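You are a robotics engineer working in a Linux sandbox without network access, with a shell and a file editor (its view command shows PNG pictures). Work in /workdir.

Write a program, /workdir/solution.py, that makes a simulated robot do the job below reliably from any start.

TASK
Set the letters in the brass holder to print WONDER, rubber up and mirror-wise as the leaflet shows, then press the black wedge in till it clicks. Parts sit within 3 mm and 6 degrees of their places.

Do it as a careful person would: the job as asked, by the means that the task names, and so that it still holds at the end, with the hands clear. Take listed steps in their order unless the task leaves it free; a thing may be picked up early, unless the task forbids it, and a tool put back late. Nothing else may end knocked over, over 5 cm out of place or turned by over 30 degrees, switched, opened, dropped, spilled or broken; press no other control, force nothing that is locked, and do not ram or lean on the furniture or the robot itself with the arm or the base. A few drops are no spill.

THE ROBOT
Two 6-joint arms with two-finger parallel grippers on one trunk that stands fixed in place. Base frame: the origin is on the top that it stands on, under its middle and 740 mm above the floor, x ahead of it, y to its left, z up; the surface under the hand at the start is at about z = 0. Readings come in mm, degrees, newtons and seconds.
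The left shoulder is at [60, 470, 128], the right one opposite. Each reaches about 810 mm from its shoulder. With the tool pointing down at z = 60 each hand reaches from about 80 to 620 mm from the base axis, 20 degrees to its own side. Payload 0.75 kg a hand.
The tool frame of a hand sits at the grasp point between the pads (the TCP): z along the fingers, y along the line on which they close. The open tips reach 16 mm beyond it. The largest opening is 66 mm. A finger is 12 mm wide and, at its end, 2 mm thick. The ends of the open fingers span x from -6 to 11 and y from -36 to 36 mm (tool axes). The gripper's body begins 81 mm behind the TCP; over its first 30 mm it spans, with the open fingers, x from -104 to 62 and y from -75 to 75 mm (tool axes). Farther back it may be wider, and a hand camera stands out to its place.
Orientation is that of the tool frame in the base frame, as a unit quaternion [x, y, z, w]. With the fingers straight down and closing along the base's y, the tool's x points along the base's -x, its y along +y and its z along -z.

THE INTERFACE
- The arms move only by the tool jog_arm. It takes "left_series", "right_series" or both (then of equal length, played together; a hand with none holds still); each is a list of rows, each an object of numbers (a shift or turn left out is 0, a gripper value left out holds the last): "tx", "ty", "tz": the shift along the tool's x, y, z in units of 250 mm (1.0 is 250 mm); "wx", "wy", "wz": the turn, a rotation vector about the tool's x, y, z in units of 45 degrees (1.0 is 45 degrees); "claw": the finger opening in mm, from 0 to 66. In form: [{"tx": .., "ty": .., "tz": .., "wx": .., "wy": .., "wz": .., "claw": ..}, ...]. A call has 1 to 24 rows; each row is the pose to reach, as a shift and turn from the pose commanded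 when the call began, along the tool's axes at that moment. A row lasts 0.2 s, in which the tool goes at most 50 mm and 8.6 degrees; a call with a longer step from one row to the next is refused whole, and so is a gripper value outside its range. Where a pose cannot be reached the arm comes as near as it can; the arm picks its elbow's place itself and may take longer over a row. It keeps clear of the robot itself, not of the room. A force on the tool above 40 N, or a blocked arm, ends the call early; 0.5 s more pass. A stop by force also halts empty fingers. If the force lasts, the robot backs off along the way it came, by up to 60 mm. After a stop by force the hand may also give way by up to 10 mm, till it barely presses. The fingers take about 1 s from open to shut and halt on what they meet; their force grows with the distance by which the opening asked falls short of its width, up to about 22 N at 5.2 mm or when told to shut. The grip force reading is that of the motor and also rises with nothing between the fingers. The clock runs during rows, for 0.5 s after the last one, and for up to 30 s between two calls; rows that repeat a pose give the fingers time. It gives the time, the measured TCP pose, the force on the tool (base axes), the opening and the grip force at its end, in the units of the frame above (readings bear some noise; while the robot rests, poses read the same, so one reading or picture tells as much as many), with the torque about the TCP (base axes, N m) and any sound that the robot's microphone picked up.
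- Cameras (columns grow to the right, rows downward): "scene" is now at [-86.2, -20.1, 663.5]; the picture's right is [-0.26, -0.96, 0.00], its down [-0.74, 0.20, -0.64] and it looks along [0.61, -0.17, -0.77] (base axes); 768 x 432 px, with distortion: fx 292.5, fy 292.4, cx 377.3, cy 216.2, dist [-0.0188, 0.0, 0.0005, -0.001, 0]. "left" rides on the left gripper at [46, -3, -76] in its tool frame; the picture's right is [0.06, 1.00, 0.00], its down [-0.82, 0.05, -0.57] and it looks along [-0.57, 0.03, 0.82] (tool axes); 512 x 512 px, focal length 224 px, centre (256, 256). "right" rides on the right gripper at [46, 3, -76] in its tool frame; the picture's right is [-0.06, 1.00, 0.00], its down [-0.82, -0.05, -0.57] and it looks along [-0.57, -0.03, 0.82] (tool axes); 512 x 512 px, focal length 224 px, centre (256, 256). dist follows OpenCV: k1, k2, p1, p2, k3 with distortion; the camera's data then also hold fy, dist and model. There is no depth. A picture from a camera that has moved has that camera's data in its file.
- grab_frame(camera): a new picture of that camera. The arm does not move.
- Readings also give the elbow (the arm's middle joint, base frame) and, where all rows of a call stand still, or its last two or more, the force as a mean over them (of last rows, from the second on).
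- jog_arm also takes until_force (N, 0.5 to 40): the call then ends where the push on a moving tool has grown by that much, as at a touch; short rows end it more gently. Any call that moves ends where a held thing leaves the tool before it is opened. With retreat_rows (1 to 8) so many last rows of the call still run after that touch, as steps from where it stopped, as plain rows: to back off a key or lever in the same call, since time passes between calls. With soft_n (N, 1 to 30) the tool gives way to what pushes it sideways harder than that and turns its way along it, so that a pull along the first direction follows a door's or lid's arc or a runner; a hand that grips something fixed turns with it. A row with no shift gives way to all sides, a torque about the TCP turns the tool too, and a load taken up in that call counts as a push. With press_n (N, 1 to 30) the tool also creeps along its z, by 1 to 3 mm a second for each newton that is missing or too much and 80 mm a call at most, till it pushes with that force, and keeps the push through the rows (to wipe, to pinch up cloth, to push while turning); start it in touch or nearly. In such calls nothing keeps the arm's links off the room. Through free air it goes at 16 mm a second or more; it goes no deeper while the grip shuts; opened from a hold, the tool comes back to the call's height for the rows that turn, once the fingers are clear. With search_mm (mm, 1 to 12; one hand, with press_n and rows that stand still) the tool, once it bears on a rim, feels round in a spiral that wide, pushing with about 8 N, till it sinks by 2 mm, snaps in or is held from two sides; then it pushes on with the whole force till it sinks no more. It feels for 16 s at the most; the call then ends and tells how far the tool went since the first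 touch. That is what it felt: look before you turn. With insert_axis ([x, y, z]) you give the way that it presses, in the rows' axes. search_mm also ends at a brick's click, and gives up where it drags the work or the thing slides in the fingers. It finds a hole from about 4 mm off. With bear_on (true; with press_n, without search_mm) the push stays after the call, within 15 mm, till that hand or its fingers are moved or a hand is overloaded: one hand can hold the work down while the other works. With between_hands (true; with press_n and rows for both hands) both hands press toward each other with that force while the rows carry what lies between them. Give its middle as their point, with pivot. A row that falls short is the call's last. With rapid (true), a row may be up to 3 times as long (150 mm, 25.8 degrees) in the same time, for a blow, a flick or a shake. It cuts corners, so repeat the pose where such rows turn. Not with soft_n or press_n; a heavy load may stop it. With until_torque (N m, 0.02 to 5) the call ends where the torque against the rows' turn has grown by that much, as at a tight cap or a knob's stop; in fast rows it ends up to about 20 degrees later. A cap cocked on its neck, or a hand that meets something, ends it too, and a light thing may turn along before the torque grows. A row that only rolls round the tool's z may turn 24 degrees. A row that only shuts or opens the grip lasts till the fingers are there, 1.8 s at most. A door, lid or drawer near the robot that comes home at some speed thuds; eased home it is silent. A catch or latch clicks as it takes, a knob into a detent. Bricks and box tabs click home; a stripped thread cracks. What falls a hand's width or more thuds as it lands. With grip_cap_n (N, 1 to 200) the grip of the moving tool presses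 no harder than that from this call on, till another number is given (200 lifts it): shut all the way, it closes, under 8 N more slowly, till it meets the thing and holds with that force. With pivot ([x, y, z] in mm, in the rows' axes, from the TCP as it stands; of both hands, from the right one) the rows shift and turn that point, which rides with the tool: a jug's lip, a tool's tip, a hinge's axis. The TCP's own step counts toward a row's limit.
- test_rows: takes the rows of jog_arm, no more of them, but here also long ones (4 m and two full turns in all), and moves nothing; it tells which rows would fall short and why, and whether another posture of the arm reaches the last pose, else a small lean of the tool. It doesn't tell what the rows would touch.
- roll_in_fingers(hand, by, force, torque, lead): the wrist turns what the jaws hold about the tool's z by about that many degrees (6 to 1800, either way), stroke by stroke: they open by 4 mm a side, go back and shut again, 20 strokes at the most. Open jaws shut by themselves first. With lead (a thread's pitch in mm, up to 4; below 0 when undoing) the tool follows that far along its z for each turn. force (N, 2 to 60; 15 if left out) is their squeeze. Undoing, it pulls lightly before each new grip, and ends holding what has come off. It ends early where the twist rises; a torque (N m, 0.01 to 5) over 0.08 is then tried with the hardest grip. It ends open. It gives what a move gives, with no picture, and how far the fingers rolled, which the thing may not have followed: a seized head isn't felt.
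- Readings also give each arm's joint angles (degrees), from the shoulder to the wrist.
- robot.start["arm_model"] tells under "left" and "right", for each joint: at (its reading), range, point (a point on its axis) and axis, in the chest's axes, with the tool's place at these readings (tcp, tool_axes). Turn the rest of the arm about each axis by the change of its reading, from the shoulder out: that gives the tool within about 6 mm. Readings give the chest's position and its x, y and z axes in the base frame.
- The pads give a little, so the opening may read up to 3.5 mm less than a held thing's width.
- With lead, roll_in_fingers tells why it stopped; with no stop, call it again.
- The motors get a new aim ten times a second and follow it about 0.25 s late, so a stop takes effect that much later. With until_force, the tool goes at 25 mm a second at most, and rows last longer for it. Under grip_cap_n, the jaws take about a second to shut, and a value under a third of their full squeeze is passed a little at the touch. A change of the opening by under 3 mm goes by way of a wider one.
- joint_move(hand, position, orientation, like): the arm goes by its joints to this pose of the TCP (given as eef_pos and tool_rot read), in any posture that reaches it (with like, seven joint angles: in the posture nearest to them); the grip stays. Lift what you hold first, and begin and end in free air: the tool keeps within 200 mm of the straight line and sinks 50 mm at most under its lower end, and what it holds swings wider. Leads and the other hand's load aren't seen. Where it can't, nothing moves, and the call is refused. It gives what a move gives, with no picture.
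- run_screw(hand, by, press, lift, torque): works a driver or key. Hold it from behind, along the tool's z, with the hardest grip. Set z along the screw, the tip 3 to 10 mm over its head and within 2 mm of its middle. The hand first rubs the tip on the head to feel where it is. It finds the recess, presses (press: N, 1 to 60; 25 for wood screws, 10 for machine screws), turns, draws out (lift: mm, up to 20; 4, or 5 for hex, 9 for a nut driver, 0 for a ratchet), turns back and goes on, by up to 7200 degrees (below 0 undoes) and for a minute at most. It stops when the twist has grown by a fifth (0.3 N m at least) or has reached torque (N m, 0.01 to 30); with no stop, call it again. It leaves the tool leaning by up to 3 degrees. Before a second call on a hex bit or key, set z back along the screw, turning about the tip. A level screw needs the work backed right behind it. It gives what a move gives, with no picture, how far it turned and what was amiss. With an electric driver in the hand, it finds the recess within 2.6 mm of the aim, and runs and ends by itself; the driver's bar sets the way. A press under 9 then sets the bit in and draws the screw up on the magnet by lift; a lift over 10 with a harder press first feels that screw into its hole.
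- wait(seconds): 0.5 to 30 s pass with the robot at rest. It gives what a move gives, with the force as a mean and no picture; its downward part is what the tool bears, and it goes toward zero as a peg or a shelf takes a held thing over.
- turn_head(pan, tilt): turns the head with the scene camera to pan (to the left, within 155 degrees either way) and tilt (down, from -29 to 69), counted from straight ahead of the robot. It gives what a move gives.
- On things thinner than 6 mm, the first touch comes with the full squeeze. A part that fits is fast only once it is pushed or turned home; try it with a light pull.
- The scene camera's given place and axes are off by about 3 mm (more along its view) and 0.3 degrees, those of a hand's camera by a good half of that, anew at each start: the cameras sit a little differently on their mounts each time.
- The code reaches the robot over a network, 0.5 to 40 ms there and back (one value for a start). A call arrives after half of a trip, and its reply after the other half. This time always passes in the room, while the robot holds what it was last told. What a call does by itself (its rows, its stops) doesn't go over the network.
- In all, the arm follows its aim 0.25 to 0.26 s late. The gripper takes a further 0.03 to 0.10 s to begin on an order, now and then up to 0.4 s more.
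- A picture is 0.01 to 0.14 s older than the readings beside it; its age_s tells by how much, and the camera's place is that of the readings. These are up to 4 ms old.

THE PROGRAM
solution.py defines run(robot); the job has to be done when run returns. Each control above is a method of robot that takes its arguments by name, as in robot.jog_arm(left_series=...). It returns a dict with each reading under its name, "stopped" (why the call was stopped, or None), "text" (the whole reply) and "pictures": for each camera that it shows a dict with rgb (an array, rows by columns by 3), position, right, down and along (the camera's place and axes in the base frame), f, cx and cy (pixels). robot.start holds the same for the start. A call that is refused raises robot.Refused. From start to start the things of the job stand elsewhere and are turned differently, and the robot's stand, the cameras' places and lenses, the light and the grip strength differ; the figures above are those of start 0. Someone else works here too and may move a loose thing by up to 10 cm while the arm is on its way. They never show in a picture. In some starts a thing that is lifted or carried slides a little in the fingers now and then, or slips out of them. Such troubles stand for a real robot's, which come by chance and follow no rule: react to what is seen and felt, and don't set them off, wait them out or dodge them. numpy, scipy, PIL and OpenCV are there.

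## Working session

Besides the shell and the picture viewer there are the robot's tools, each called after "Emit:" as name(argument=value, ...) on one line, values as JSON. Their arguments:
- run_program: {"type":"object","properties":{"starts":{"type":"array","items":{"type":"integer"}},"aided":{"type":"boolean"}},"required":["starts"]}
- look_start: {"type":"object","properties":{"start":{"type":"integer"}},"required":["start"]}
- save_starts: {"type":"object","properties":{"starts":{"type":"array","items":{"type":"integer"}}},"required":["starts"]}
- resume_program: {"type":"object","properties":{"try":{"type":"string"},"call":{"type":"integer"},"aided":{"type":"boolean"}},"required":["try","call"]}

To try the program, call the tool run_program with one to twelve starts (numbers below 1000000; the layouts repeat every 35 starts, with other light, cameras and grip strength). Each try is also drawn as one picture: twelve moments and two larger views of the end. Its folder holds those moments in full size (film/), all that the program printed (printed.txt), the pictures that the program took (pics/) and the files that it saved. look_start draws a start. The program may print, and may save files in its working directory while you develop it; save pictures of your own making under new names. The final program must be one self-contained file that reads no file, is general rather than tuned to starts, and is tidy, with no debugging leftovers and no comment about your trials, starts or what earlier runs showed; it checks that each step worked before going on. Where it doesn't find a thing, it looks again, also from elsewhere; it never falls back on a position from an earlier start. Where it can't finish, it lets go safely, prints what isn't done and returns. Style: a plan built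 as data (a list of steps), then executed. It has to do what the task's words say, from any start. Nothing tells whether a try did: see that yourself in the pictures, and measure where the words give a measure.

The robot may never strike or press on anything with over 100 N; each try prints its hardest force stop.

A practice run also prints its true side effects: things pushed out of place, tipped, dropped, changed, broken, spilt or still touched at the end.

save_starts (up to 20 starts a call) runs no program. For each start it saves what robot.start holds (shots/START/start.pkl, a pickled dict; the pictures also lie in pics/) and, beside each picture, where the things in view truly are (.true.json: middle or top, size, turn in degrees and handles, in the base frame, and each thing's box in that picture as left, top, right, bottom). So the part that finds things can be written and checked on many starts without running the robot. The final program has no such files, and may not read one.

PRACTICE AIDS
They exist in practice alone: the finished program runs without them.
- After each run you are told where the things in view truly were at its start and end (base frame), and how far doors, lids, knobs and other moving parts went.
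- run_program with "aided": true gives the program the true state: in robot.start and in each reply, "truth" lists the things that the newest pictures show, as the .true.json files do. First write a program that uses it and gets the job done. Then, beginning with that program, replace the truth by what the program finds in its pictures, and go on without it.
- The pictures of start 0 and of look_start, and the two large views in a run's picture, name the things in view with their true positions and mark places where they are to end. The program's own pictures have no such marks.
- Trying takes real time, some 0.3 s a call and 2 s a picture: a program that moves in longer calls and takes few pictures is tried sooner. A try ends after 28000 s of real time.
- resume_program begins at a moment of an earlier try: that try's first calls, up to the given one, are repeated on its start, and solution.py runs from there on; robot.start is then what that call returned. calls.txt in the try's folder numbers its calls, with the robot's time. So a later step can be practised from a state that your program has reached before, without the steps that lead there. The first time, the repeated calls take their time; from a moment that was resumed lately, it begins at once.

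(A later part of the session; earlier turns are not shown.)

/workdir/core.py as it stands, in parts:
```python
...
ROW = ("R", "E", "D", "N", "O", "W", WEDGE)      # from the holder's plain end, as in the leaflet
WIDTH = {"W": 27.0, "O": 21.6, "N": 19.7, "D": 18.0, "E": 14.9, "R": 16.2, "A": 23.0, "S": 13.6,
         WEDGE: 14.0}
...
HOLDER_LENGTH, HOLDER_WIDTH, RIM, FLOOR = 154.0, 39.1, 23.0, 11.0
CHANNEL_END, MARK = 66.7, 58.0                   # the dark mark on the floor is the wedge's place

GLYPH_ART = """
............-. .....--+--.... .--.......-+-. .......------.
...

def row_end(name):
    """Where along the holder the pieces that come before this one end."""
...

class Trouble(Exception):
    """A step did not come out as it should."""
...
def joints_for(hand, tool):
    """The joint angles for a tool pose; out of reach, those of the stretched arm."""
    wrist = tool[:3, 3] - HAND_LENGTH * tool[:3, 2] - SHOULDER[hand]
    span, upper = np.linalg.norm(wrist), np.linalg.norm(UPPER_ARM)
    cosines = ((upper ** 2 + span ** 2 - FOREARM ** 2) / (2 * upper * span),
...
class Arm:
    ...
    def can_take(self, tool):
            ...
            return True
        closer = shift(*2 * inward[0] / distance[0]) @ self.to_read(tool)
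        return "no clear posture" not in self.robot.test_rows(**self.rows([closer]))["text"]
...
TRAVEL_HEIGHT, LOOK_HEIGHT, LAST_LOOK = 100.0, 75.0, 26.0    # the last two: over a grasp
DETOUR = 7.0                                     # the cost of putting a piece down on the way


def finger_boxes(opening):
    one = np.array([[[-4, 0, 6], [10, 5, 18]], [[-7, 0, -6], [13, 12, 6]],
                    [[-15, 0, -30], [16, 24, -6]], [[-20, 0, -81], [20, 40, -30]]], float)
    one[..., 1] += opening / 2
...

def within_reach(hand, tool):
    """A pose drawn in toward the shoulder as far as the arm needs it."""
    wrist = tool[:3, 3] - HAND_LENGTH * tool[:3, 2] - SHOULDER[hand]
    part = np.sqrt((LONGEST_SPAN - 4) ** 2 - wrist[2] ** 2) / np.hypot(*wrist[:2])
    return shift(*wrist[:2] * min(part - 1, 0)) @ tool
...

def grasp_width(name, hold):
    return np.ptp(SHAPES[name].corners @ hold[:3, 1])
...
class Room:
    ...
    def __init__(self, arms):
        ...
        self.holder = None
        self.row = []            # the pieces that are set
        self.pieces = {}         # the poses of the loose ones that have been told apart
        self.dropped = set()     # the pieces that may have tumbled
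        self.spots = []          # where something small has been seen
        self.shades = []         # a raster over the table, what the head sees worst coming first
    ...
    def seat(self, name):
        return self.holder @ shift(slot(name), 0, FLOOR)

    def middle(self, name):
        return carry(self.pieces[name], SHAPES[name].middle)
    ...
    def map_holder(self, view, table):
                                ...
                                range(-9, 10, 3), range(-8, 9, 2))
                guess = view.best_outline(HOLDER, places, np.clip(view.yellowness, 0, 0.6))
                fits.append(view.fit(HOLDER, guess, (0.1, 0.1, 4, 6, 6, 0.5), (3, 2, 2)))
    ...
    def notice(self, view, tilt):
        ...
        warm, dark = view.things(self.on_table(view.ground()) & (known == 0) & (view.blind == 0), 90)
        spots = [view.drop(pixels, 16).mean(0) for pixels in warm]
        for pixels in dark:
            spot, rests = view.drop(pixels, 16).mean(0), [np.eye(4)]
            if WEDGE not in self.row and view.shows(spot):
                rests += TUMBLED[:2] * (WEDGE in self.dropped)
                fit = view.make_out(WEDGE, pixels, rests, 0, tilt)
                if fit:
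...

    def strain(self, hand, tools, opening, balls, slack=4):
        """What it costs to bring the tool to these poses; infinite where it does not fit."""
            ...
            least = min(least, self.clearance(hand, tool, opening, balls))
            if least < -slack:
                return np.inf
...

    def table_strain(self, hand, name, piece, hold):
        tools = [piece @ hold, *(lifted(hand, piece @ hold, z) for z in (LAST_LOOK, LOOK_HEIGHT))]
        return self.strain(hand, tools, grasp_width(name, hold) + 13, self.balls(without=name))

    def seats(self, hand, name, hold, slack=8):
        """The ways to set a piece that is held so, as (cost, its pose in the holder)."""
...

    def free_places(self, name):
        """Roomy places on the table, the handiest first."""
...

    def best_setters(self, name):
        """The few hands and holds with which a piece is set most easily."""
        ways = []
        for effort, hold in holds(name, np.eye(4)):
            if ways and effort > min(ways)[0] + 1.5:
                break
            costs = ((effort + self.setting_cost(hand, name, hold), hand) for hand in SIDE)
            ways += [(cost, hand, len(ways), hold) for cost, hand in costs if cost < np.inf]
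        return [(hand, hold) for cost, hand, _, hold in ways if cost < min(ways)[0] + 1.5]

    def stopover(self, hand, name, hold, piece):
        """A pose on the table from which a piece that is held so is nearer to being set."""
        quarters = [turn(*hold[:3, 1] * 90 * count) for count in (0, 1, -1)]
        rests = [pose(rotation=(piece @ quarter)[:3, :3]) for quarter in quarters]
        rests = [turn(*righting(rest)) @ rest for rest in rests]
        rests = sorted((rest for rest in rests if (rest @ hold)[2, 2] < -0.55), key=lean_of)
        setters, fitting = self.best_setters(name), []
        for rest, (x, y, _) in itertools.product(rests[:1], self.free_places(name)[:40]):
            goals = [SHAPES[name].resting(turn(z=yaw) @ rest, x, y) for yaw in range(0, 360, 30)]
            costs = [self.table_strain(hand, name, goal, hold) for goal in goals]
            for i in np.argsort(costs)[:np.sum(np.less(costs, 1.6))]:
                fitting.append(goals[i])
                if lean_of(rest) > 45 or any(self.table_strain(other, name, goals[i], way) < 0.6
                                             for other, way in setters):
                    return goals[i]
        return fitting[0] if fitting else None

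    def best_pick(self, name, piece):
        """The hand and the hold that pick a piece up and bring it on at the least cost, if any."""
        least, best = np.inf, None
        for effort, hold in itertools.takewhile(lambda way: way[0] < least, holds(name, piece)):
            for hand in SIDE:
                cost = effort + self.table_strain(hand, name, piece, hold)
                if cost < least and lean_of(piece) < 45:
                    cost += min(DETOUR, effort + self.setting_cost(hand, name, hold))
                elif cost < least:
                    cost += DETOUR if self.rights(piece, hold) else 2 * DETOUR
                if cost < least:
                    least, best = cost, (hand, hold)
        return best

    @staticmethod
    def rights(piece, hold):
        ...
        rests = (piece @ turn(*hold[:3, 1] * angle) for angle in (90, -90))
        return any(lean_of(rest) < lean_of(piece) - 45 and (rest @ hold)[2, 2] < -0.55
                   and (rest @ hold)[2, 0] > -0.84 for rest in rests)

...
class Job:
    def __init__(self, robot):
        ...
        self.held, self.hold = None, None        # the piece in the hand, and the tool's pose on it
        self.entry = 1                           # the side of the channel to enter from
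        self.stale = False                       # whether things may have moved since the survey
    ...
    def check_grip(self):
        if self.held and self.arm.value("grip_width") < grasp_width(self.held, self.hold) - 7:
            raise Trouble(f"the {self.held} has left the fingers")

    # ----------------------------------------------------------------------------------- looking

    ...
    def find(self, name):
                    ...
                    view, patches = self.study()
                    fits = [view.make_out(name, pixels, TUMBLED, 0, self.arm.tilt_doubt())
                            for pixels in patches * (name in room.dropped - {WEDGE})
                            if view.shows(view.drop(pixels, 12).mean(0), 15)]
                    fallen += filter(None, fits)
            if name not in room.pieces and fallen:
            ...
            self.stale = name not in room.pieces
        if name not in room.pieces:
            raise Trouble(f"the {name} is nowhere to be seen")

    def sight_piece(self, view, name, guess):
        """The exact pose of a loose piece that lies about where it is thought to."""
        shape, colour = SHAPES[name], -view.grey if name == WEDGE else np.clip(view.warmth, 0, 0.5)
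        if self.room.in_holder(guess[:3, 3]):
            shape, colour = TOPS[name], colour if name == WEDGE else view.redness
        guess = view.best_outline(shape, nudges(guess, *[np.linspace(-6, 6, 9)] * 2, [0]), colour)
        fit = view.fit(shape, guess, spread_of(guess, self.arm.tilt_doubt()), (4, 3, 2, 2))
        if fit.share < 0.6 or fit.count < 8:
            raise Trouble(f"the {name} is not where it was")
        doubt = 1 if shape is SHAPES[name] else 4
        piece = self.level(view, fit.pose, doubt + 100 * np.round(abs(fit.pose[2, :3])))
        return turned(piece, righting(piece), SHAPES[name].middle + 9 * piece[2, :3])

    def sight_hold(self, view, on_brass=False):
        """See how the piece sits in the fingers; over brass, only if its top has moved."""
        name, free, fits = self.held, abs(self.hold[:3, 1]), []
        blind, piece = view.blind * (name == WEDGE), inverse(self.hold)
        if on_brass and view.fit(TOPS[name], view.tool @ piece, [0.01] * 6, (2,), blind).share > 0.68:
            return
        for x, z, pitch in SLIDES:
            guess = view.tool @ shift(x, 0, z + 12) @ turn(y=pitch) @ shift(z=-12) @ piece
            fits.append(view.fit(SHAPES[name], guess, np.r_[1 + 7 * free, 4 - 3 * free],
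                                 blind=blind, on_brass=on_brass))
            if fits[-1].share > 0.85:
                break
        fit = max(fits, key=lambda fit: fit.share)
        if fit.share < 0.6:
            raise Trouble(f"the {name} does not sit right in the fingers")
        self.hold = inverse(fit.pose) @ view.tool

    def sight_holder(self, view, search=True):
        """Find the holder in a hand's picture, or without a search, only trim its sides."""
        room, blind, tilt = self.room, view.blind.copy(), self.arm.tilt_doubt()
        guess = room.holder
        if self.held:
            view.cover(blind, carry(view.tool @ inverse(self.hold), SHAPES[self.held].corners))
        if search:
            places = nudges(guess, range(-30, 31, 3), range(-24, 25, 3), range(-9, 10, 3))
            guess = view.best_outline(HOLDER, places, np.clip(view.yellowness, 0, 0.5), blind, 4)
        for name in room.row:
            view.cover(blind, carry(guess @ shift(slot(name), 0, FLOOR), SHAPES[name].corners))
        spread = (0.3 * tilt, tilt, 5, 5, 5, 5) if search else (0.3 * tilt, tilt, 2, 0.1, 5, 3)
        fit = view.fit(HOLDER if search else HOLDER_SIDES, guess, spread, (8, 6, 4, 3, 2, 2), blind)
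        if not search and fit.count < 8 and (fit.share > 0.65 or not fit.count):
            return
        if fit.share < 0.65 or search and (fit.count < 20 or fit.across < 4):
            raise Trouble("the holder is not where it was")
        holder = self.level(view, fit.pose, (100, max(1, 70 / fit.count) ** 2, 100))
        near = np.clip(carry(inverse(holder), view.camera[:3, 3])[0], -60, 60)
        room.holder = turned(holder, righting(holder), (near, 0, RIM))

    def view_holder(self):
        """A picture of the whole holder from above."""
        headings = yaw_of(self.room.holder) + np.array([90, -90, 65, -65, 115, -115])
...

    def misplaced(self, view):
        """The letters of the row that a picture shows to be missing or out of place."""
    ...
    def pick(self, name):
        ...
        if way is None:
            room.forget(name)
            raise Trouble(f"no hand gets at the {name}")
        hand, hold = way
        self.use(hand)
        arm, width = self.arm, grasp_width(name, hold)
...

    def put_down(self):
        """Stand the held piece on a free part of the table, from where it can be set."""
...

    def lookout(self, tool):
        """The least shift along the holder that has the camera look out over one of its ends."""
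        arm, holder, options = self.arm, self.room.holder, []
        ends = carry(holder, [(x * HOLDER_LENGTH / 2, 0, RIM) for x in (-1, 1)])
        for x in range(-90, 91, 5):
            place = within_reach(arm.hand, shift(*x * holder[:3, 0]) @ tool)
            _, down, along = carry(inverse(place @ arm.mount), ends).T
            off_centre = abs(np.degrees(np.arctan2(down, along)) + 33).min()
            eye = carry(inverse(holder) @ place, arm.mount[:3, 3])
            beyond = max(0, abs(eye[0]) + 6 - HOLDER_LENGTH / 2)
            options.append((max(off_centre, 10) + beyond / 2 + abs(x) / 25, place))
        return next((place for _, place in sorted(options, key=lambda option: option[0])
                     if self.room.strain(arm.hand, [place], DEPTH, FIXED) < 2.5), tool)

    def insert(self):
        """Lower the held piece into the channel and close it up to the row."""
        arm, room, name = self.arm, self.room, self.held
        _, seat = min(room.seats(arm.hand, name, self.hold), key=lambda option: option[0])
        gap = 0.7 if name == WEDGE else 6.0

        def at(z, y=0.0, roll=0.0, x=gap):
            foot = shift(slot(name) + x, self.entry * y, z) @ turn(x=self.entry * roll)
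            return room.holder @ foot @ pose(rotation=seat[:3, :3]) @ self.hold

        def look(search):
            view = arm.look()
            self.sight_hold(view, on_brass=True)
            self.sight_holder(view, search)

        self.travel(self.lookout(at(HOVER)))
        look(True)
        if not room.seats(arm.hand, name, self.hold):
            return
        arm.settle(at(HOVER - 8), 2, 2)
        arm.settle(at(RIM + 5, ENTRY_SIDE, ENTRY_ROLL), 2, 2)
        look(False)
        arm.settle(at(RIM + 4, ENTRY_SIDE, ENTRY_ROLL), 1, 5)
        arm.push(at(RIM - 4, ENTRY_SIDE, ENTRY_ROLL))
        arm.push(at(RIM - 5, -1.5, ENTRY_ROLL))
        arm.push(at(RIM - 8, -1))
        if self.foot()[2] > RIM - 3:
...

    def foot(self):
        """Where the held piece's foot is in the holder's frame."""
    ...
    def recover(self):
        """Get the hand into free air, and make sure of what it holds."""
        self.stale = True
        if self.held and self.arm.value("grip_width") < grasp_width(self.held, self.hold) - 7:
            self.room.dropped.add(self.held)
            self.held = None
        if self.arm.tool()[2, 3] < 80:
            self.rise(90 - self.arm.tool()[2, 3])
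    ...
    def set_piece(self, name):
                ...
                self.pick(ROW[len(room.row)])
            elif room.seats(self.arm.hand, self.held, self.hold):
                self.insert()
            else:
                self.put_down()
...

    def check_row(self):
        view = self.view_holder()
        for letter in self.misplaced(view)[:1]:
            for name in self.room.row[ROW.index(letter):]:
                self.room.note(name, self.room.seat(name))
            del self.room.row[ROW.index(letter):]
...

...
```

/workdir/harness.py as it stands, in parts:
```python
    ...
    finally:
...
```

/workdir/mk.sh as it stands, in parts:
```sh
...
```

```bash
cd /workdir && cp -r parts my/parts_ctx4a && cat > /tmp/e2.py <<'E'
import sys; sys.path.insert(0,'/workdir')
from ed import *
# ---------------- p1
cut('p1','def row_end(','class Trouble','''def row_end(count):
    """Where along the holder a closed-up row of so many pieces ends."""
    return -CHANNEL_END + sum(WIDTH[name] for name in ROW[:count])


def slot(name):
    """Where the middle of a piece belongs along the holder."""
    return row_end(ROW.index(name)) + WIDTH[name] / 2 + (name == WEDGE)


def most_slack(name):
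    """How far a row that ends with this piece may stop short, and leave room for the next one."""
    return max(0.0, CHANNEL_END - row_end(ROW.index(name) + 2) - 2 * GAP)


''')
sub('p1','''CHANNEL_END, MARK = 66.7, 58.0                   # the dark mark on the floor is the wedge's place
''','''CHANNEL_END, MARK = 66.7, 58.0                   # the dark mark on the floor is the wedge's place
GAP = 7.0                                        # between the row and a letter that is let down
''')
# ---------------- p2
sub('p2','''    def __init__(self, channel, rings, bottom=True, top=True, seam=None):
        self.channel, self.seam = channel, seam
        self.corners = np.array([(sx * w / 2,''','''    def __init__(self, channel, rings, bottom=True, top=True, seam=None, x=0.0):
        self.channel, self.seam = channel, seam
        self.corners = np.array([(x + sx * w / 2,''')
cut('p2','class Lengthwise','class Fingers','''class FilledHolder(Shape):
    """The holder and the rubber of its letters.  Its end faces mirror the table and don't count."""

    def __init__(self, count, slack):
        length = row_end(count) + CHANNEL_END
        rings = [(length, DEPTH, FLOOR + z) for z in (WOOD_TOP, RUBBER_TOP)]
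        rubber = Solid(RED, rings, x=slack + length / 2 - CHANNEL_END)
        super().__init__(*HOLDER.solids, *[rubber] * (count > 0))

    def outline(self, eye):
        return [(a, b, channel) for a, b, channel in super().outline(eye)
                if a[0] != b[0] or min(a[2], b[2]) >= RIM]


''')
sub('p2','HOLDER_SIDES = Lengthwise(*HOLDER.solids)\n','')
sub('p2','''        self.blind = np.ones(''','''        self.tints = np.clip(np.dstack([self.redness, self.yellowness, 0.5 - self.grey / 280]), 0, 0.5)
        self.blind = np.ones(''')
cut('p2','    def best_outline(','    def blobs','''    def best_outline(self, shape, places, blind=None, gap=2.5):
        """Of poses round the middle one, that with the colours most sharply inside: (score, pose)."""
        guess = places[len(places) // 2]
        points, ways, channels = self.edge_points(shape, guess, np.zeros_like(self.blind), 7)
        if not len(points):
            return 0.0, guess
        ends = np.einsum("nij,kpj->knpi", places[:, :3, :3], np.array([points, points + ways]))
        pixels, ahead = self.project(ends + places[:, None, :3, 3])
        outward = (ahead - pixels)[..., ::-1] * (-1, 1)
        outward *= gap / (np.linalg.norm(outward, axis=-1, keepdims=True) + 1e-9)
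        seen = ~self.hidden(pixels, blind)
        step = remap(self.tints, pixels - outward) - remap(self.tints, pixels + outward)
        step = step[:, np.arange(len(points)), channels]
        score = (step * seen).sum(1) / (seen.sum(1) + 0.15 * len(points))
        score *= 1 - np.linalg.norm(places[:, :3, 3] - guess[:3, 3], axis=1) / 400
        return score.max(), places[np.argmax(score)]

''')
sub('p2','(self.grey < 56)','(self.grey < 72)')
cut('p2','    def make_out(',None,'''    def make_out(self, name, point, rests, z, tilt):
        """The fit of a piece that rests in one of these ways near a point, or None."""
        shape, guesses, ticks = SHAPES[name], [], np.linspace(-7.5, 7.5, 11)
        for rest, yaw in itertools.product(rests, range(0, 360, 12)):
            place = shape.resting(turn(z=yaw) @ rest, *point[:2], z)
            guesses.append(self.best_outline(shape, nudges(place, ticks, ticks, [0]), gap=2))
        fits = [self.fit(shape, place, spread_of(place, tilt), (4, 3, 2, 2))
                for _, place in sorted(guesses, key=lambda guess: -guess[0])[:4]]
        fit = max(fits, key=lambda fit: fit.share * np.sqrt(fit.count))
        return fit if fit.share > 0.7 and fit.count > 7 else None

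''')
# ---------------- p4
sub('p4','guess = view.best_outline(HOLDER, places, np.clip(view.yellowness, 0, 0.6))','_, guess = view.best_outline(HOLDER, places)')
sub('p4','''        self.row = []            # the pieces that are set
''','''        self.row = []            # the pieces that are set
        self.slack = 0.0         # how far they stand from the holder's plain end
''')
sub('p4','''        self.spots = []  ''','''        self.failed = []         # the hands and tool poses that did not get at a piece
        self.spots = []  ''')
sub('p4','shift(slot(name), 0, FLOOR)\n\n','shift(slot(name) + self.slack, 0, FLOOR)\n\n')
sub('p4','fit = view.make_out(WEDGE, pixels, rests, 0, tilt)','fit = view.make_out(WEDGE, spot, rests, 0, tilt)')
sub('p4','DETOUR = 7.0  ','DETOUR = 5.0  ')
sub('p4','''

def finger_boxes''','''Setting = namedtuple("Setting", "cost facing entry end")     # entry and end: along the holder


def finger_boxes''')
sub('p4','''def within_reach(hand, tool):
    """A pose drawn in toward the shoulder as far as the arm needs it."""
    wrist = tool[:3, 3] - HAND_LENGTH * tool[:3, 2] - SHOULDER[hand]
''','''def to_wrist(hand, tool):
    return tool[:3, 3] - HAND_LENGTH * tool[:3, 2] - SHOULDER[hand]


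def within_reach(hand, tool):
    """A pose drawn in toward the shoulder as far as the arm needs it."""
    wrist = to_wrist(hand, tool)
''')
sub('p4','''        wrist = tool[:3, 3] - HAND_LENGTH * tool[:3, 2]
        limits = (LONGEST_SPAN - np.linalg.norm(wrist - SHOULDER[hand]), joints[4] - 14,''','''        limits = (LONGEST_SPAN - np.linalg.norm(to_wrist(hand, tool)), joints[4] - 14,''')
sub('p4','balls, slack=4):','balls, leeway=4):')
sub('p4','if least < -slack:','if least < -leeway:')
cut('p4','    def seats(','    def free_places','''    def setting(self, hand, name, hold, leeway=0):
        """The best way to set a piece that is held so, if there is one.

        Where the plain end is hard to get at, the row stays short of it until later pieces push it.
        """
        if (abs(hold[1, 1]) < 0.99 or hold[2, 2] > -0.75
                or carry(hold, FINGERTIP)[2] < RIM - FLOOR + 1.5):
            return None
        balls, best = self.balls(without=name, holder=False), Setting(np.inf, None, 0, 0)
        most = min(most_slack(name), self.slack if self.row else np.inf)
        for slack, half in itertools.product(np.unique(np.minimum(range(0, 100, 15), most)),
                                             range(1 + (name in TWO_WAY))):
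            end = slot(name) + slack
            entry = slot(name) + GAP + (self.slack if self.row else slack)
            if name == WEDGE:
                entry = end = slot(name) + self.slack / 2
            if slack / 25 < best.cost:
                tools = [self.holder @ upright(x, 0, 180 * half, FLOOR + z) @ hold
                         for x, z in ((end, 0), (entry, 0), (entry, 36))]
                tools.append(lifted(hand, tools[0], 55))
                stretch = max(np.linalg.norm(to_wrist(hand, tool)) for tool in tools[:2]) - 545
                cost = (slack / 25 + max(0, stretch) / 10
                        + self.strain(hand, tools, DEPTH + 10, balls, leeway))
                if cost < best.cost:
                    best = Setting(cost, turn(z=180 * half), entry, end)
        return best if best.cost < np.inf else None

''')
cut('p4','    def best_setters(','    @staticmethod','''    def best_setters(self, name):
        """The few hands and holds that set a piece most easily, as (cost, hand, hold)."""
        ways, least = [], np.inf
        for effort, hold in itertools.takewhile(lambda way: way[0] < least + 1.5,
                                                holds(name, np.eye(4))):
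            for hand in SIDE:
                if setting := self.setting(hand, name, hold):
                    ways.append((effort + setting.cost, hand, hold))
                    least = min(least, ways[-1][0])
        return sorted((way for way in ways if way[0] < least + 1.5), key=lambda way: way[0])

    def stopover(self, hand, name, hold, piece):
        """A pose on the table from which a piece that is held so is nearer to being set."""
        rests = [piece @ turn(*hold[:3, 1] * angle) for angle in (0, 90, -90)]
        rests = [pose(rotation=spin(righting(rest)) @ rest[:3, :3]) for rest in rests]
        rest = min(rests, key=lambda rest: lean_of(rest) + 1000 * (abs(pitch_of(rest @ hold)) > 62))
        pitch = pitch_of(rest @ hold)            # what the wrist can't turn, the piece tips back
        rest = rest @ turn(*hold[:3, 1] * (np.clip(pitch, -40, 36) - pitch))
        setters, fitting = self.best_setters(name), []
        for x, y, _ in self.free_places(name)[:60]:
            goals = [SHAPES[name].resting(turn(z=yaw) @ rest, x, y) for yaw in range(0, 360, 30)]
            costs = [self.table_strain(hand, name, goal, hold) for goal in goals]
            for i in np.argsort(costs)[:np.sum(np.less(costs, 2))]:
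                fitting.append(goals[i])
                flat = turned(goals[i], righting(goals[i]), (0, 0, 0))
                if lean_of(rest) > 45 or any(self.table_strain(other, name, flat, way) < 1.1
                                             for _, other, way in setters):
                    return goals[i]
        return fitting[0] if fitting else None

    def best_pick(self, name, piece):
        """The cheapest hand and hold to pick a piece up with, and whether they can set it."""
        least, best, setters = np.inf, None, self.best_setters(name)
        detour = DETOUR + (setters[0][0] if setters else 0)
        for effort, hold in itertools.takewhile(lambda way: way[0] < least, holds(name, piece)):
            for hand in SIDE:
                cost = effort + 2 * DETOUR * sum(
                    hand == other and apart(piece @ hold, tool) < 20
                    and angle_between(piece @ hold, tool) < 8 for other, tool in self.failed)
                if cost < least and (cost := cost + self.table_strain(hand, name, piece, hold)) < least:
                    onward = detour * (1 if lean_of(piece) < 45 else 2 - self.rights(piece, hold))
                    setting = lean_of(piece) < 45 and self.setting(hand, name, hold)
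                    direct = bool(setting) and effort + setting.cost < onward
                    cost += effort + setting.cost if direct else onward
                    if cost < least:
                        least, best = cost, (hand, hold, direct)
        return best

''')
sub('p4','''        return any(lean_of(rest) < lean_of(piece) - 45 and (rest @ hold)[2, 2] < -0.55
                   and (rest @ hold)[2, 0] > -0.84 for rest in rests)''','''        return any(lean_of(rest) < lean_of(piece) - 45 and abs(pitch_of(rest @ hold)) < 57
                   for rest in rests)''')
sub('p4','''def grasp_width(''','''def pitch_of(tool):
    """How far a tool is turned from straight down about the line on which its fingers close."""
    return np.degrees(np.arctan2(tool[2, 0], -tool[2, 2]))


def grasp_width(''')
sub('p3','closer = shift(*2 * inward[0]','closer = shift(*5 * inward[0]')
# ---------------- p5
sub('p5','''        self.entry = 1   ''','''        self.direct = False                      # whether this hold is the one to set it with
        self.entry = 1   ''')
sub('p5','''                    fits = [view.make_out(name, pixels, TUMBLED, 0, self.arm.tilt_doubt())
                            for pixels in patches * (name in room.dropped - {WEDGE})
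                            if view.shows(view.drop(pixels, 12).mean(0), 15)]
''','''                    fits = [view.make_out(name, spot, TUMBLED, 0, self.arm.tilt_doubt())
                            for spot in patches * (name in room.dropped - {WEDGE})
                            if view.shows(spot, 15)]
''')
sub('p4','''        spots = [view.drop(pixels, 16).mean(0) for pixels in warm]
''','''        warm = [view.drop(pixels, 14).mean(0) for pixels in warm]
        spots = list(warm)
''')
cut('p5','''        shape, colour = SHAPES[name], -view.grey''','''        fit = view.fit(shape, guess, spread_of''','''        shape = (TOPS if self.room.in_holder(guess[:3, 3]) else SHAPES)[name]
        _, guess = view.best_outline(shape, nudges(guess, *[np.linspace(-6, 6, 9)] * 2, [0]))
''')
cut('p5','    def sight_hold(','    def view_holder','''    def sight_hold(self, view, on_brass=False):
        """See how the piece sits in the fingers; over brass, only if its top has moved."""
        name, free, fits = self.held, abs(self.hold[:3, 1]), []
        blind, piece = view.blind * (name == WEDGE), inverse(self.hold)
        if on_brass and view.fit(TOPS[name], view.tool @ piece, [0.01] * 6, (2,), blind).share > 0.68:
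            return
        for x, z, pitch in SLIDES:
            guess = view.tool @ shift(x, 0, z + 12) @ turn(y=pitch) @ shift(z=-12) @ piece
            fit = view.fit(SHAPES[name], guess, np.r_[1 + 7 * free, 4 - 3 * free], blind=blind,
                           on_brass=on_brass)
            legible = name != WEDGE and carry(inverse(fit.pose), view.camera[:3, 3])[2] > 55
            score = (fit.share + (view.reads(name, fit.pose) if legible else 0.75)
                     - angle_between(view.tool @ piece, fit.pose) / 150)
            fits.append((score, fit))
            if score > 1.62:
                break
        score, fit = max(fits, key=lambda pair: pair[0])
        if fit.share < 0.55 or score < 1.15:
            raise Trouble(f"the {name} does not sit right in the fingers")
        self.hold = inverse(fit.pose) @ view.tool

    def sight_holder(self, view, search=True):
        """Find the holder in a hand's picture, or without a search, only trim its pose."""
        room, blind, tilt = self.room, view.blind.copy(), self.arm.tilt_doubt()
        guess, shape = room.holder, FilledHolder(len(room.row[:LETTERS]), room.slack)
        if self.held:
            view.cover(blind, carry(view.tool @ inverse(self.hold), SHAPES[self.held].corners))
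        if search:
            places = nudges(guess, range(-30, 31, 3), range(-24, 25, 3), range(-9, 10, 3))
            _, guess = view.best_outline(shape, places, blind, 4)
        spread = (0.3 * tilt, tilt, *((5, 5, 5, 5) if search else (2, 1, 5, 3)))
        fit = view.fit(shape, guess, spread, (8, 6, 4, 3, 2, 2), blind)
        if not search and fit.count < 8 and (fit.share > 0.6 or not fit.count):
            return
        if fit.share < 0.6 or search and (fit.count < 20 or fit.across < 4):
            self.stale = search
            raise Trouble("the holder is not where it was")
        holder = self.level(view, fit.pose, (100, max(1, 70 / fit.count) ** 2, 100))
        near = np.clip(carry(inverse(holder), view.camera[:3, 3])[0], -60, 60)
        room.holder = turned(holder, righting(holder), (near, 0, RIM))

''')
sub('p1','''WIDTH = {"W"''','''LETTERS = ROW.index(WEDGE)
WIDTH = {"W"''')
cut('p5','    def misplaced(','    # ------','''    def shortfall(self, view, letter):
        """How far from its place a picture shows a letter of the row; None if it is not there."""
        seat = self.room.holder @ shift(slot(letter), 0, FLOOR)
        places = nudges(seat, np.arange(-4, self.room.slack + 14, 0.5), (-1.5, 0, 1.5), [0])
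        matches = [view.reads(letter, place) for place in places]
        if max(matches) > 0.55:
            return carry(inverse(seat), places[np.argmax(matches), :3, 3])[0]
        return None

''')
sub('p5','''        hand, hold = way
''','''        hand, hold, self.direct = way
''')
sub('p5','''            room.forget(name)
            raise Trouble(f"no hand gets at''','''            room.forget(name)
            self.stale = True
            raise Trouble(f"no hand gets at''')
cut('p5','''        if name not in room.pieces:
            raise Trouble(f"the {name} is no longer there")''','    def put_down','''        if name not in room.pieces:
            self.stale = True
            raise Trouble(f"the {name} is no longer there")
        piece = room.pieces[name]
        if name in TWO_WAY and angle_between(piece, planned) > 90:
            piece = piece @ turn(z=180)
        if apart(piece, planned) > 30 or angle_between(piece, planned) > 20:
            return
        room.failed.append((hand, piece @ hold))
        piece = self.sight_piece(view, name, piece)
        if room.table_strain(hand, name, piece, hold, leeway=8) == np.inf:
            return
        arm.settle(shift(z=LAST_LOOK) @ piece @ hold, 2.5, 2)
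        piece = self.sight_piece(arm.look(), name, piece)
        if arm.settle(piece @ hold, 1.3, 4) > 4.5:
            raise Trouble(f"the fingers do not get round the {name}")
        self.held, self.hold = name, gripped(name, inverse(piece) @ arm.tool())
        room.forget(name)
        arm.grip(0)
        self.check_grip()
        room.failed.clear()
        self.rise(60)
        self.check_grip()
        self.sight_hold(arm.look())

''')
sub('p4','''    def table_strain(self, hand, name, piece, hold):
''','''    def table_strain(self, hand, name, piece, hold, leeway=4):
''')
sub('p4','''grasp_width(name, hold) + 13, self.balls(without=name))''','''grasp_width(name, hold) + 13, self.balls(name), leeway)''')
cut('p5','    def lookout(','    def foot(','''    def lookout(self, tool):
        """The least shift along the holder that has the camera over an end of it or of the row."""
        arm, room, options = self.arm, self.room, []
        marks = [(x * HOLDER_LENGTH / 2, 0, RIM) for x in (-1, 1)]
        marks += [(row_end(count) + room.slack, 0, FLOOR + RUBBER_TOP)
                  for count in {0, len(room.row[:LETTERS])} if room.row]
        for x in range(-120, 121, 5):
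            place = within_reach(arm.hand, shift(*x * room.holder[:3, 0]) @ tool)
            camera = inverse(room.holder) @ place @ arm.mount
            _, down, along = carry(inverse(camera), marks).T
            off_centre = abs(np.degrees(np.arctan2(down, along)) + 36)
            off_centre[:2] += 100 * (camera[0, 3] * np.array([-1, 1]) > HOLDER_LENGTH / 2 - 6)
            options.append((max(off_centre.min(), 5) + abs(x) / 25, place))
        return next((place for _, place in sorted(options, key=lambda option: option[0])
                     if room.strain(arm.hand, [place], DEPTH, FIXED) < 2.5), tool)

    def insert(self, setting):
        """Bring the held piece over the channel, let it down and close it up to the row."""
        arm, room, name = self.arm, self.room, self.held

        def at(z, y=0.0, roll=0.0, x=setting.entry):
            foot = shift(x, self.entry * y, z) @ turn(x=self.entry * roll)
            return room.holder @ foot @ setting.facing @ self.hold

        def look(search):
            view = arm.look()
            self.sight_hold(view, on_brass=True)
            self.sight_holder(view, search)

        self.travel(self.lookout(at(HOVER)))
        look(True)
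        if not room.setting(arm.hand, name, self.hold, leeway=8):
            return
        arm.settle(at(HOVER - 6), 2, 2)
        arm.settle(at(RIM + 7, ENTRY_SIDE, ENTRY_ROLL), 2, 2)
        look(False)
        arm.settle(at(RIM + 4, ENTRY_SIDE, ENTRY_ROLL), 1, 4)
        self.enter(at)
        if name != WEDGE:
            self.close_up(at, setting.end)
        self.check_grip()
        room.slack = setting.end - slot(name)
        self.release()
        room.row.append(name)

    def enter(self, at):
        """Dip one edge of the foot into the channel, slide to the far wall, straighten and sink."""
        arm, name = self.arm, self.held
        for deeper in (0, 2, 4):
            arm.push(at(RIM - 3 - deeper, ENTRY_SIDE, ENTRY_ROLL))
            if self.foot()[2] < RIM - 2 or self.bears():
                break
        for beyond in (1.5, 4, 7, 10):
            arm.push(at(self.foot()[2] - 0.7, -beyond, ENTRY_ROLL))
            if self.entry * self.foot()[1] < 1.6:
                break
        side, stride = self.entry * self.foot()[1] - 1, 3.5
        for _ in range(6):
            height = self.foot()[2]
            arm.push(at(max(height - stride, FLOOR - 1), side))
            sunk, side = height - self.foot()[2], self.entry * self.foot()[1]
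            if self.foot()[2] < FLOOR + 2 or sunk < 1.5 and self.bears():
                break
            stride = 4.5 if self.bears() else 7
        highest = FLOOR + (7 if name == WEDGE else 4.5)
        if self.foot()[2] > highest:
            self.sight_hold(arm.look(), on_brass=True)
        if self.foot()[2] > highest:
            self.entry = -self.entry
            raise Trouble(f"the {name} does not go down into the channel")

    def close_up(self, at, end):
        """Push the held letter along the channel, and the row before it."""
        x, side, height = self.foot() * (1, self.entry, 1)
        for beyond in (3.5, 7, 11):
            if self.foot()[0] > end + 0.5:
                self.arm.push(at(height + 1, side, x=self.foot()[0]),
                              at(height + 1, side, x=end - beyond))
        if self.foot()[2] > height + 2.5:
            self.arm.push(at(height, side, x=self.foot()[0] - 1))

    def bears(self):
        return self.arm.value("force")[2] > 4.5

''')
sub('p5','x, side, height = self.foot() * (1','_, side, height = self.foot() * (1')
sub('p5','''        self.stale = True
        if self.held and self.arm.value("grip_width") < grasp_width(self.held, self.hold) - 7:
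            self.room.dropped.add(self.held)
            self.held = None
''','''        if self.held and self.arm.value("grip_width") < grasp_width(self.held, self.hold) - 7:
            self.room.dropped.add(self.held)
            self.held, self.stale = None, True
''')
sub('p5','''            elif room.seats(self.arm.hand, self.held, self.hold):
                self.insert()
''','''            elif self.direct and (setting := room.setting(self.arm.hand, self.held, self.hold, 8)):
                self.insert(setting)
''')
cut('p5','    def check_row(','    def press_wedge','''    def check_row(self):
        """See that the letters are there and leave room; if not, count them as loose again."""
        room, view = self.room, self.view_holder()
        for count, letter in enumerate(room.row[:LETTERS]):
            if view.shows(carry(room.seat(letter), (0, 0, GLYPH_TOP)), 9):
                short = self.shortfall(view, letter)
                if short is None or short > most_slack(room.row[-1]) + 4.5:
                    for name in room.row[count:]:
                        room.note(name, room.seat(name))
                    del room.row[count:]
                    raise Trouble(f"the {letter} is not in its place")
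                if letter == room.row[-1]:
                    room.slack = max(0.0, short)

''')
sub('harness.py',"trace(Job,'insert',before=lambda j:j.held)","trace(Job,'insert',before=lambda j,s:'%s cost %.1f slack %.0f entry %.0f'%(j.held,s.cost,s.end-slot(j.held),s.entry-slot(j.held)))")
sub('harness.py',"trace(Job,'misplaced',after=lambda j,r,v:str(r)+' '+trel(j.room.row[-1]))","trace(Job,'check_row',after=lambda j,r:'slack %.1f '%j.room.slack+trel(j.room.row[-1]))")
sub('harness.py',"'%s %s w %.1f hold %s'%(j.held,j.arm.hand,j.arm.value('grip_width'),j.held and desc(j.hold))","'%s %s w %.1f direct %d hold %s'%(j.held,j.arm.hand,j.arm.value('grip_width'),j.direct,j.held and '%s pitch %.0f'%(j.hold[:3,3],pitch_of(j.hold)))")
sub('harness.py','''    sh=Job.sight_hold
    def sight_hold(s,v,**k):
        h=s.hold; sh''','''    def recorded(name):
        f=getattr(Job,name)
        def g(s,v,*a,**k):
            r=s.room; REC.append((R.n,name,a,k,dict(camera=v.camera,tool=v.tool,held=s.held,hold=s.hold,holder=r.holder,row=list(r.row),slack=r.slack,tilt=s.arm.tilt_doubt())))
            return f(s,v,*a,**k)
        setattr(Job,name,g)
    for n in ('sight_hold','sight_holder','sight_piece'): recorded(n)
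    sh=Job.sight_hold
    def sight_hold(s,v,**k):
        h=s.hold; sh''')
sub('harness.py','JOB=[]','JOB=[]; REC=[]')
sub('harness.py',"R.log=[]","pickle.dump(REC,open('rec.pkl','wb'))")
E
python3 /tmp/e2.py && ./mk.sh && cat > w1.py <<'E'
from off import *
# wedge detection over all logged hand pictures
tot=[];ims=[]
for run in sys.argv[1:]:
    r=Run(run); room=Room({}); room.leaflet=upright(520,-200,0)
    T0=None
    for n in r.F:
        if 'scene' in r.F[n]: continue
        T=r.truth(n); v=r.view(n); t=T.get('locking wedge')
        if 'brass letter holder' in T: h=T['brass letter holder']; room.holder=upright(*h['centre'][:2],h['yaw'])
        if r.arms[r.hand].value('grip_width')<22: continue
        room.pieces={}; room.notice(v,3.0); p=room.pieces.get(WEDGE)
        vis=t and t['centre'][2]<15 and v.shows(np.array(t['centre']),26)
        if p is not None:
            d=np.hypot(*(p[:2,3]-t['centre'][:2])) if t else 999; a=wrap(yaw_of(p)-t['yaw'],180) if t else 0
            bad=d>30 or abs(a)>9
            tot.append('F' if bad else '.')
            if bad: print(run,n,'false',p[:2,3],d,a)
        elif vis: tot.append('m'); print(run,n,'missed',np.linalg.norm(v.camera[:3,3]-t['centre']).round())
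print(''.join(tot))
E
python3 w1.py 17.0 17.1 17.2 17.3 17.5 17.6 16.4
```

```text
17.2 76 false [178.1 -51.3] 2.89459466655174 78.2147491170283
17.6 386 missed 185.0
17.6 475 missed 186.0
16.4 3 missed 343.0
16.4 7 false [ 406.9 -315.5] 24.27934393778549 -9.434561341625795
16.4 139 false [ 407.7 -316.4] 23.83863059425289 -9.740709063030636
16.4 186 false [ 408.4 -316. ] 23.020815074991035 -9.526786772555738
.....................F......................................m..m.....mF..F.F..
```

```bash
cd /workdir
cat > w2.py <<'E'
from off import *
ims=[]
for run,n in (('17.2',76),('17.6',386),('16.4',7)):
    r=Run(run); v=r.view(n); t=r.truth(n)['locking wedge']; c=np.int32(v.project(np.array(t['centre'])))
    x0,y0=np.clip(c-55,0,400)
    warm,dark=v.things(v.blind==0,90); sp=min((v.drop(p,16).mean(0) for p in dark),key=lambda s:np.linalg.norm(s-t['centre']))
    f=v.make_out(WEDGE,sp,[np.eye(4)],0,3.0); print(n,sp,t['centre'],f and f[1:])
    ims.append(overlay(v,SHAPES[WEDGE],f.pose if f else upright(*t['centre'][:2],t['yaw']),box=(x0,y0,x0+110,y0+110)))
mont(ims,3,'my/m1.png',1)
E
python3 w2.py
```

```text
76 [185.6 -55.3  16. ] [181.0, -51.0, 14.0] (np.float64(0.7272727272727273), np.int64(8), np.int64(8))
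386 [ 351.3 -204.5   16. ] [352.0, -217.0, 14.0] None
7 [ 403.3 -314.5   16. ] [430.0, -308.0, 14.0] (np.float64(1.0), np.int64(14), np.int64(13))
```

View /workdir/my/m1.png

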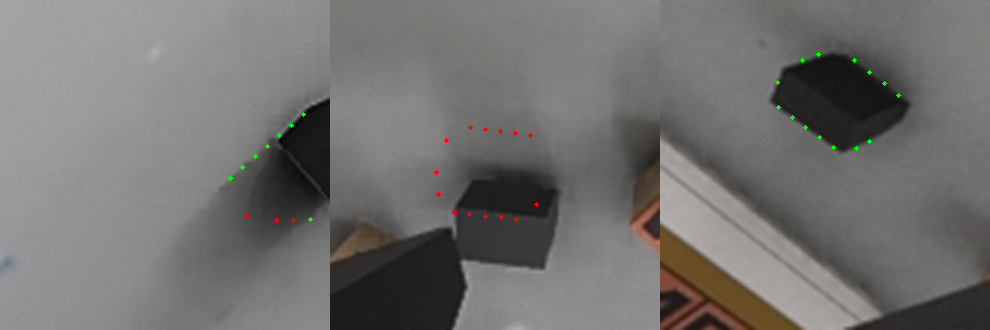

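```bash
cd /workdir && python3 - <<'E'
from ed import *
sub('p4','if WEDGE not in self.row and view.shows(spot):','if WEDGE not in self.row and view.shows(spot, 16):')
E
./mk.sh && python3 w1.py 17.1 17.2 17.3
cat > sm.py <<'E'
# sm.py run... : one summary per try from printed.txt/res.txt
import sys,glob,re,os
for d in sorted((d for a in sys.argv[1:] for d in glob.glob(f'runs/{int(a):03d}_start*')),key=lambda d:(d[:8],int(d.split('start')[1]))):
    L=open(d+'/res.txt').read().splitlines() if os.path.exists(d+'/res.txt') else []
    c=lambda k:sum(k in l for l in L)
    print(d[5:],'picks',c('pick ->'),'relays',c('put_down ->'),'slid',sum('SLID' in l and abs(float(re.search(r'\[(.*?)\]',l)[1].split()[2]))>2.5 for l in L),'thud',c('thud'),'short',c('SHORT'),'stop',c('STOP'),'leant',c('LEANT'),'maxF %.0f'%max([0]+[abs(float(x)) for l in L if ' push ' in l for x in re.search(r'F \[(.*?)\]',l)[1].split()]),'left',sum('pick ->' in l and ' left ' in l for l in L),'calls',L and L[-1].split()[0])
E
```

```text
.........................................
```

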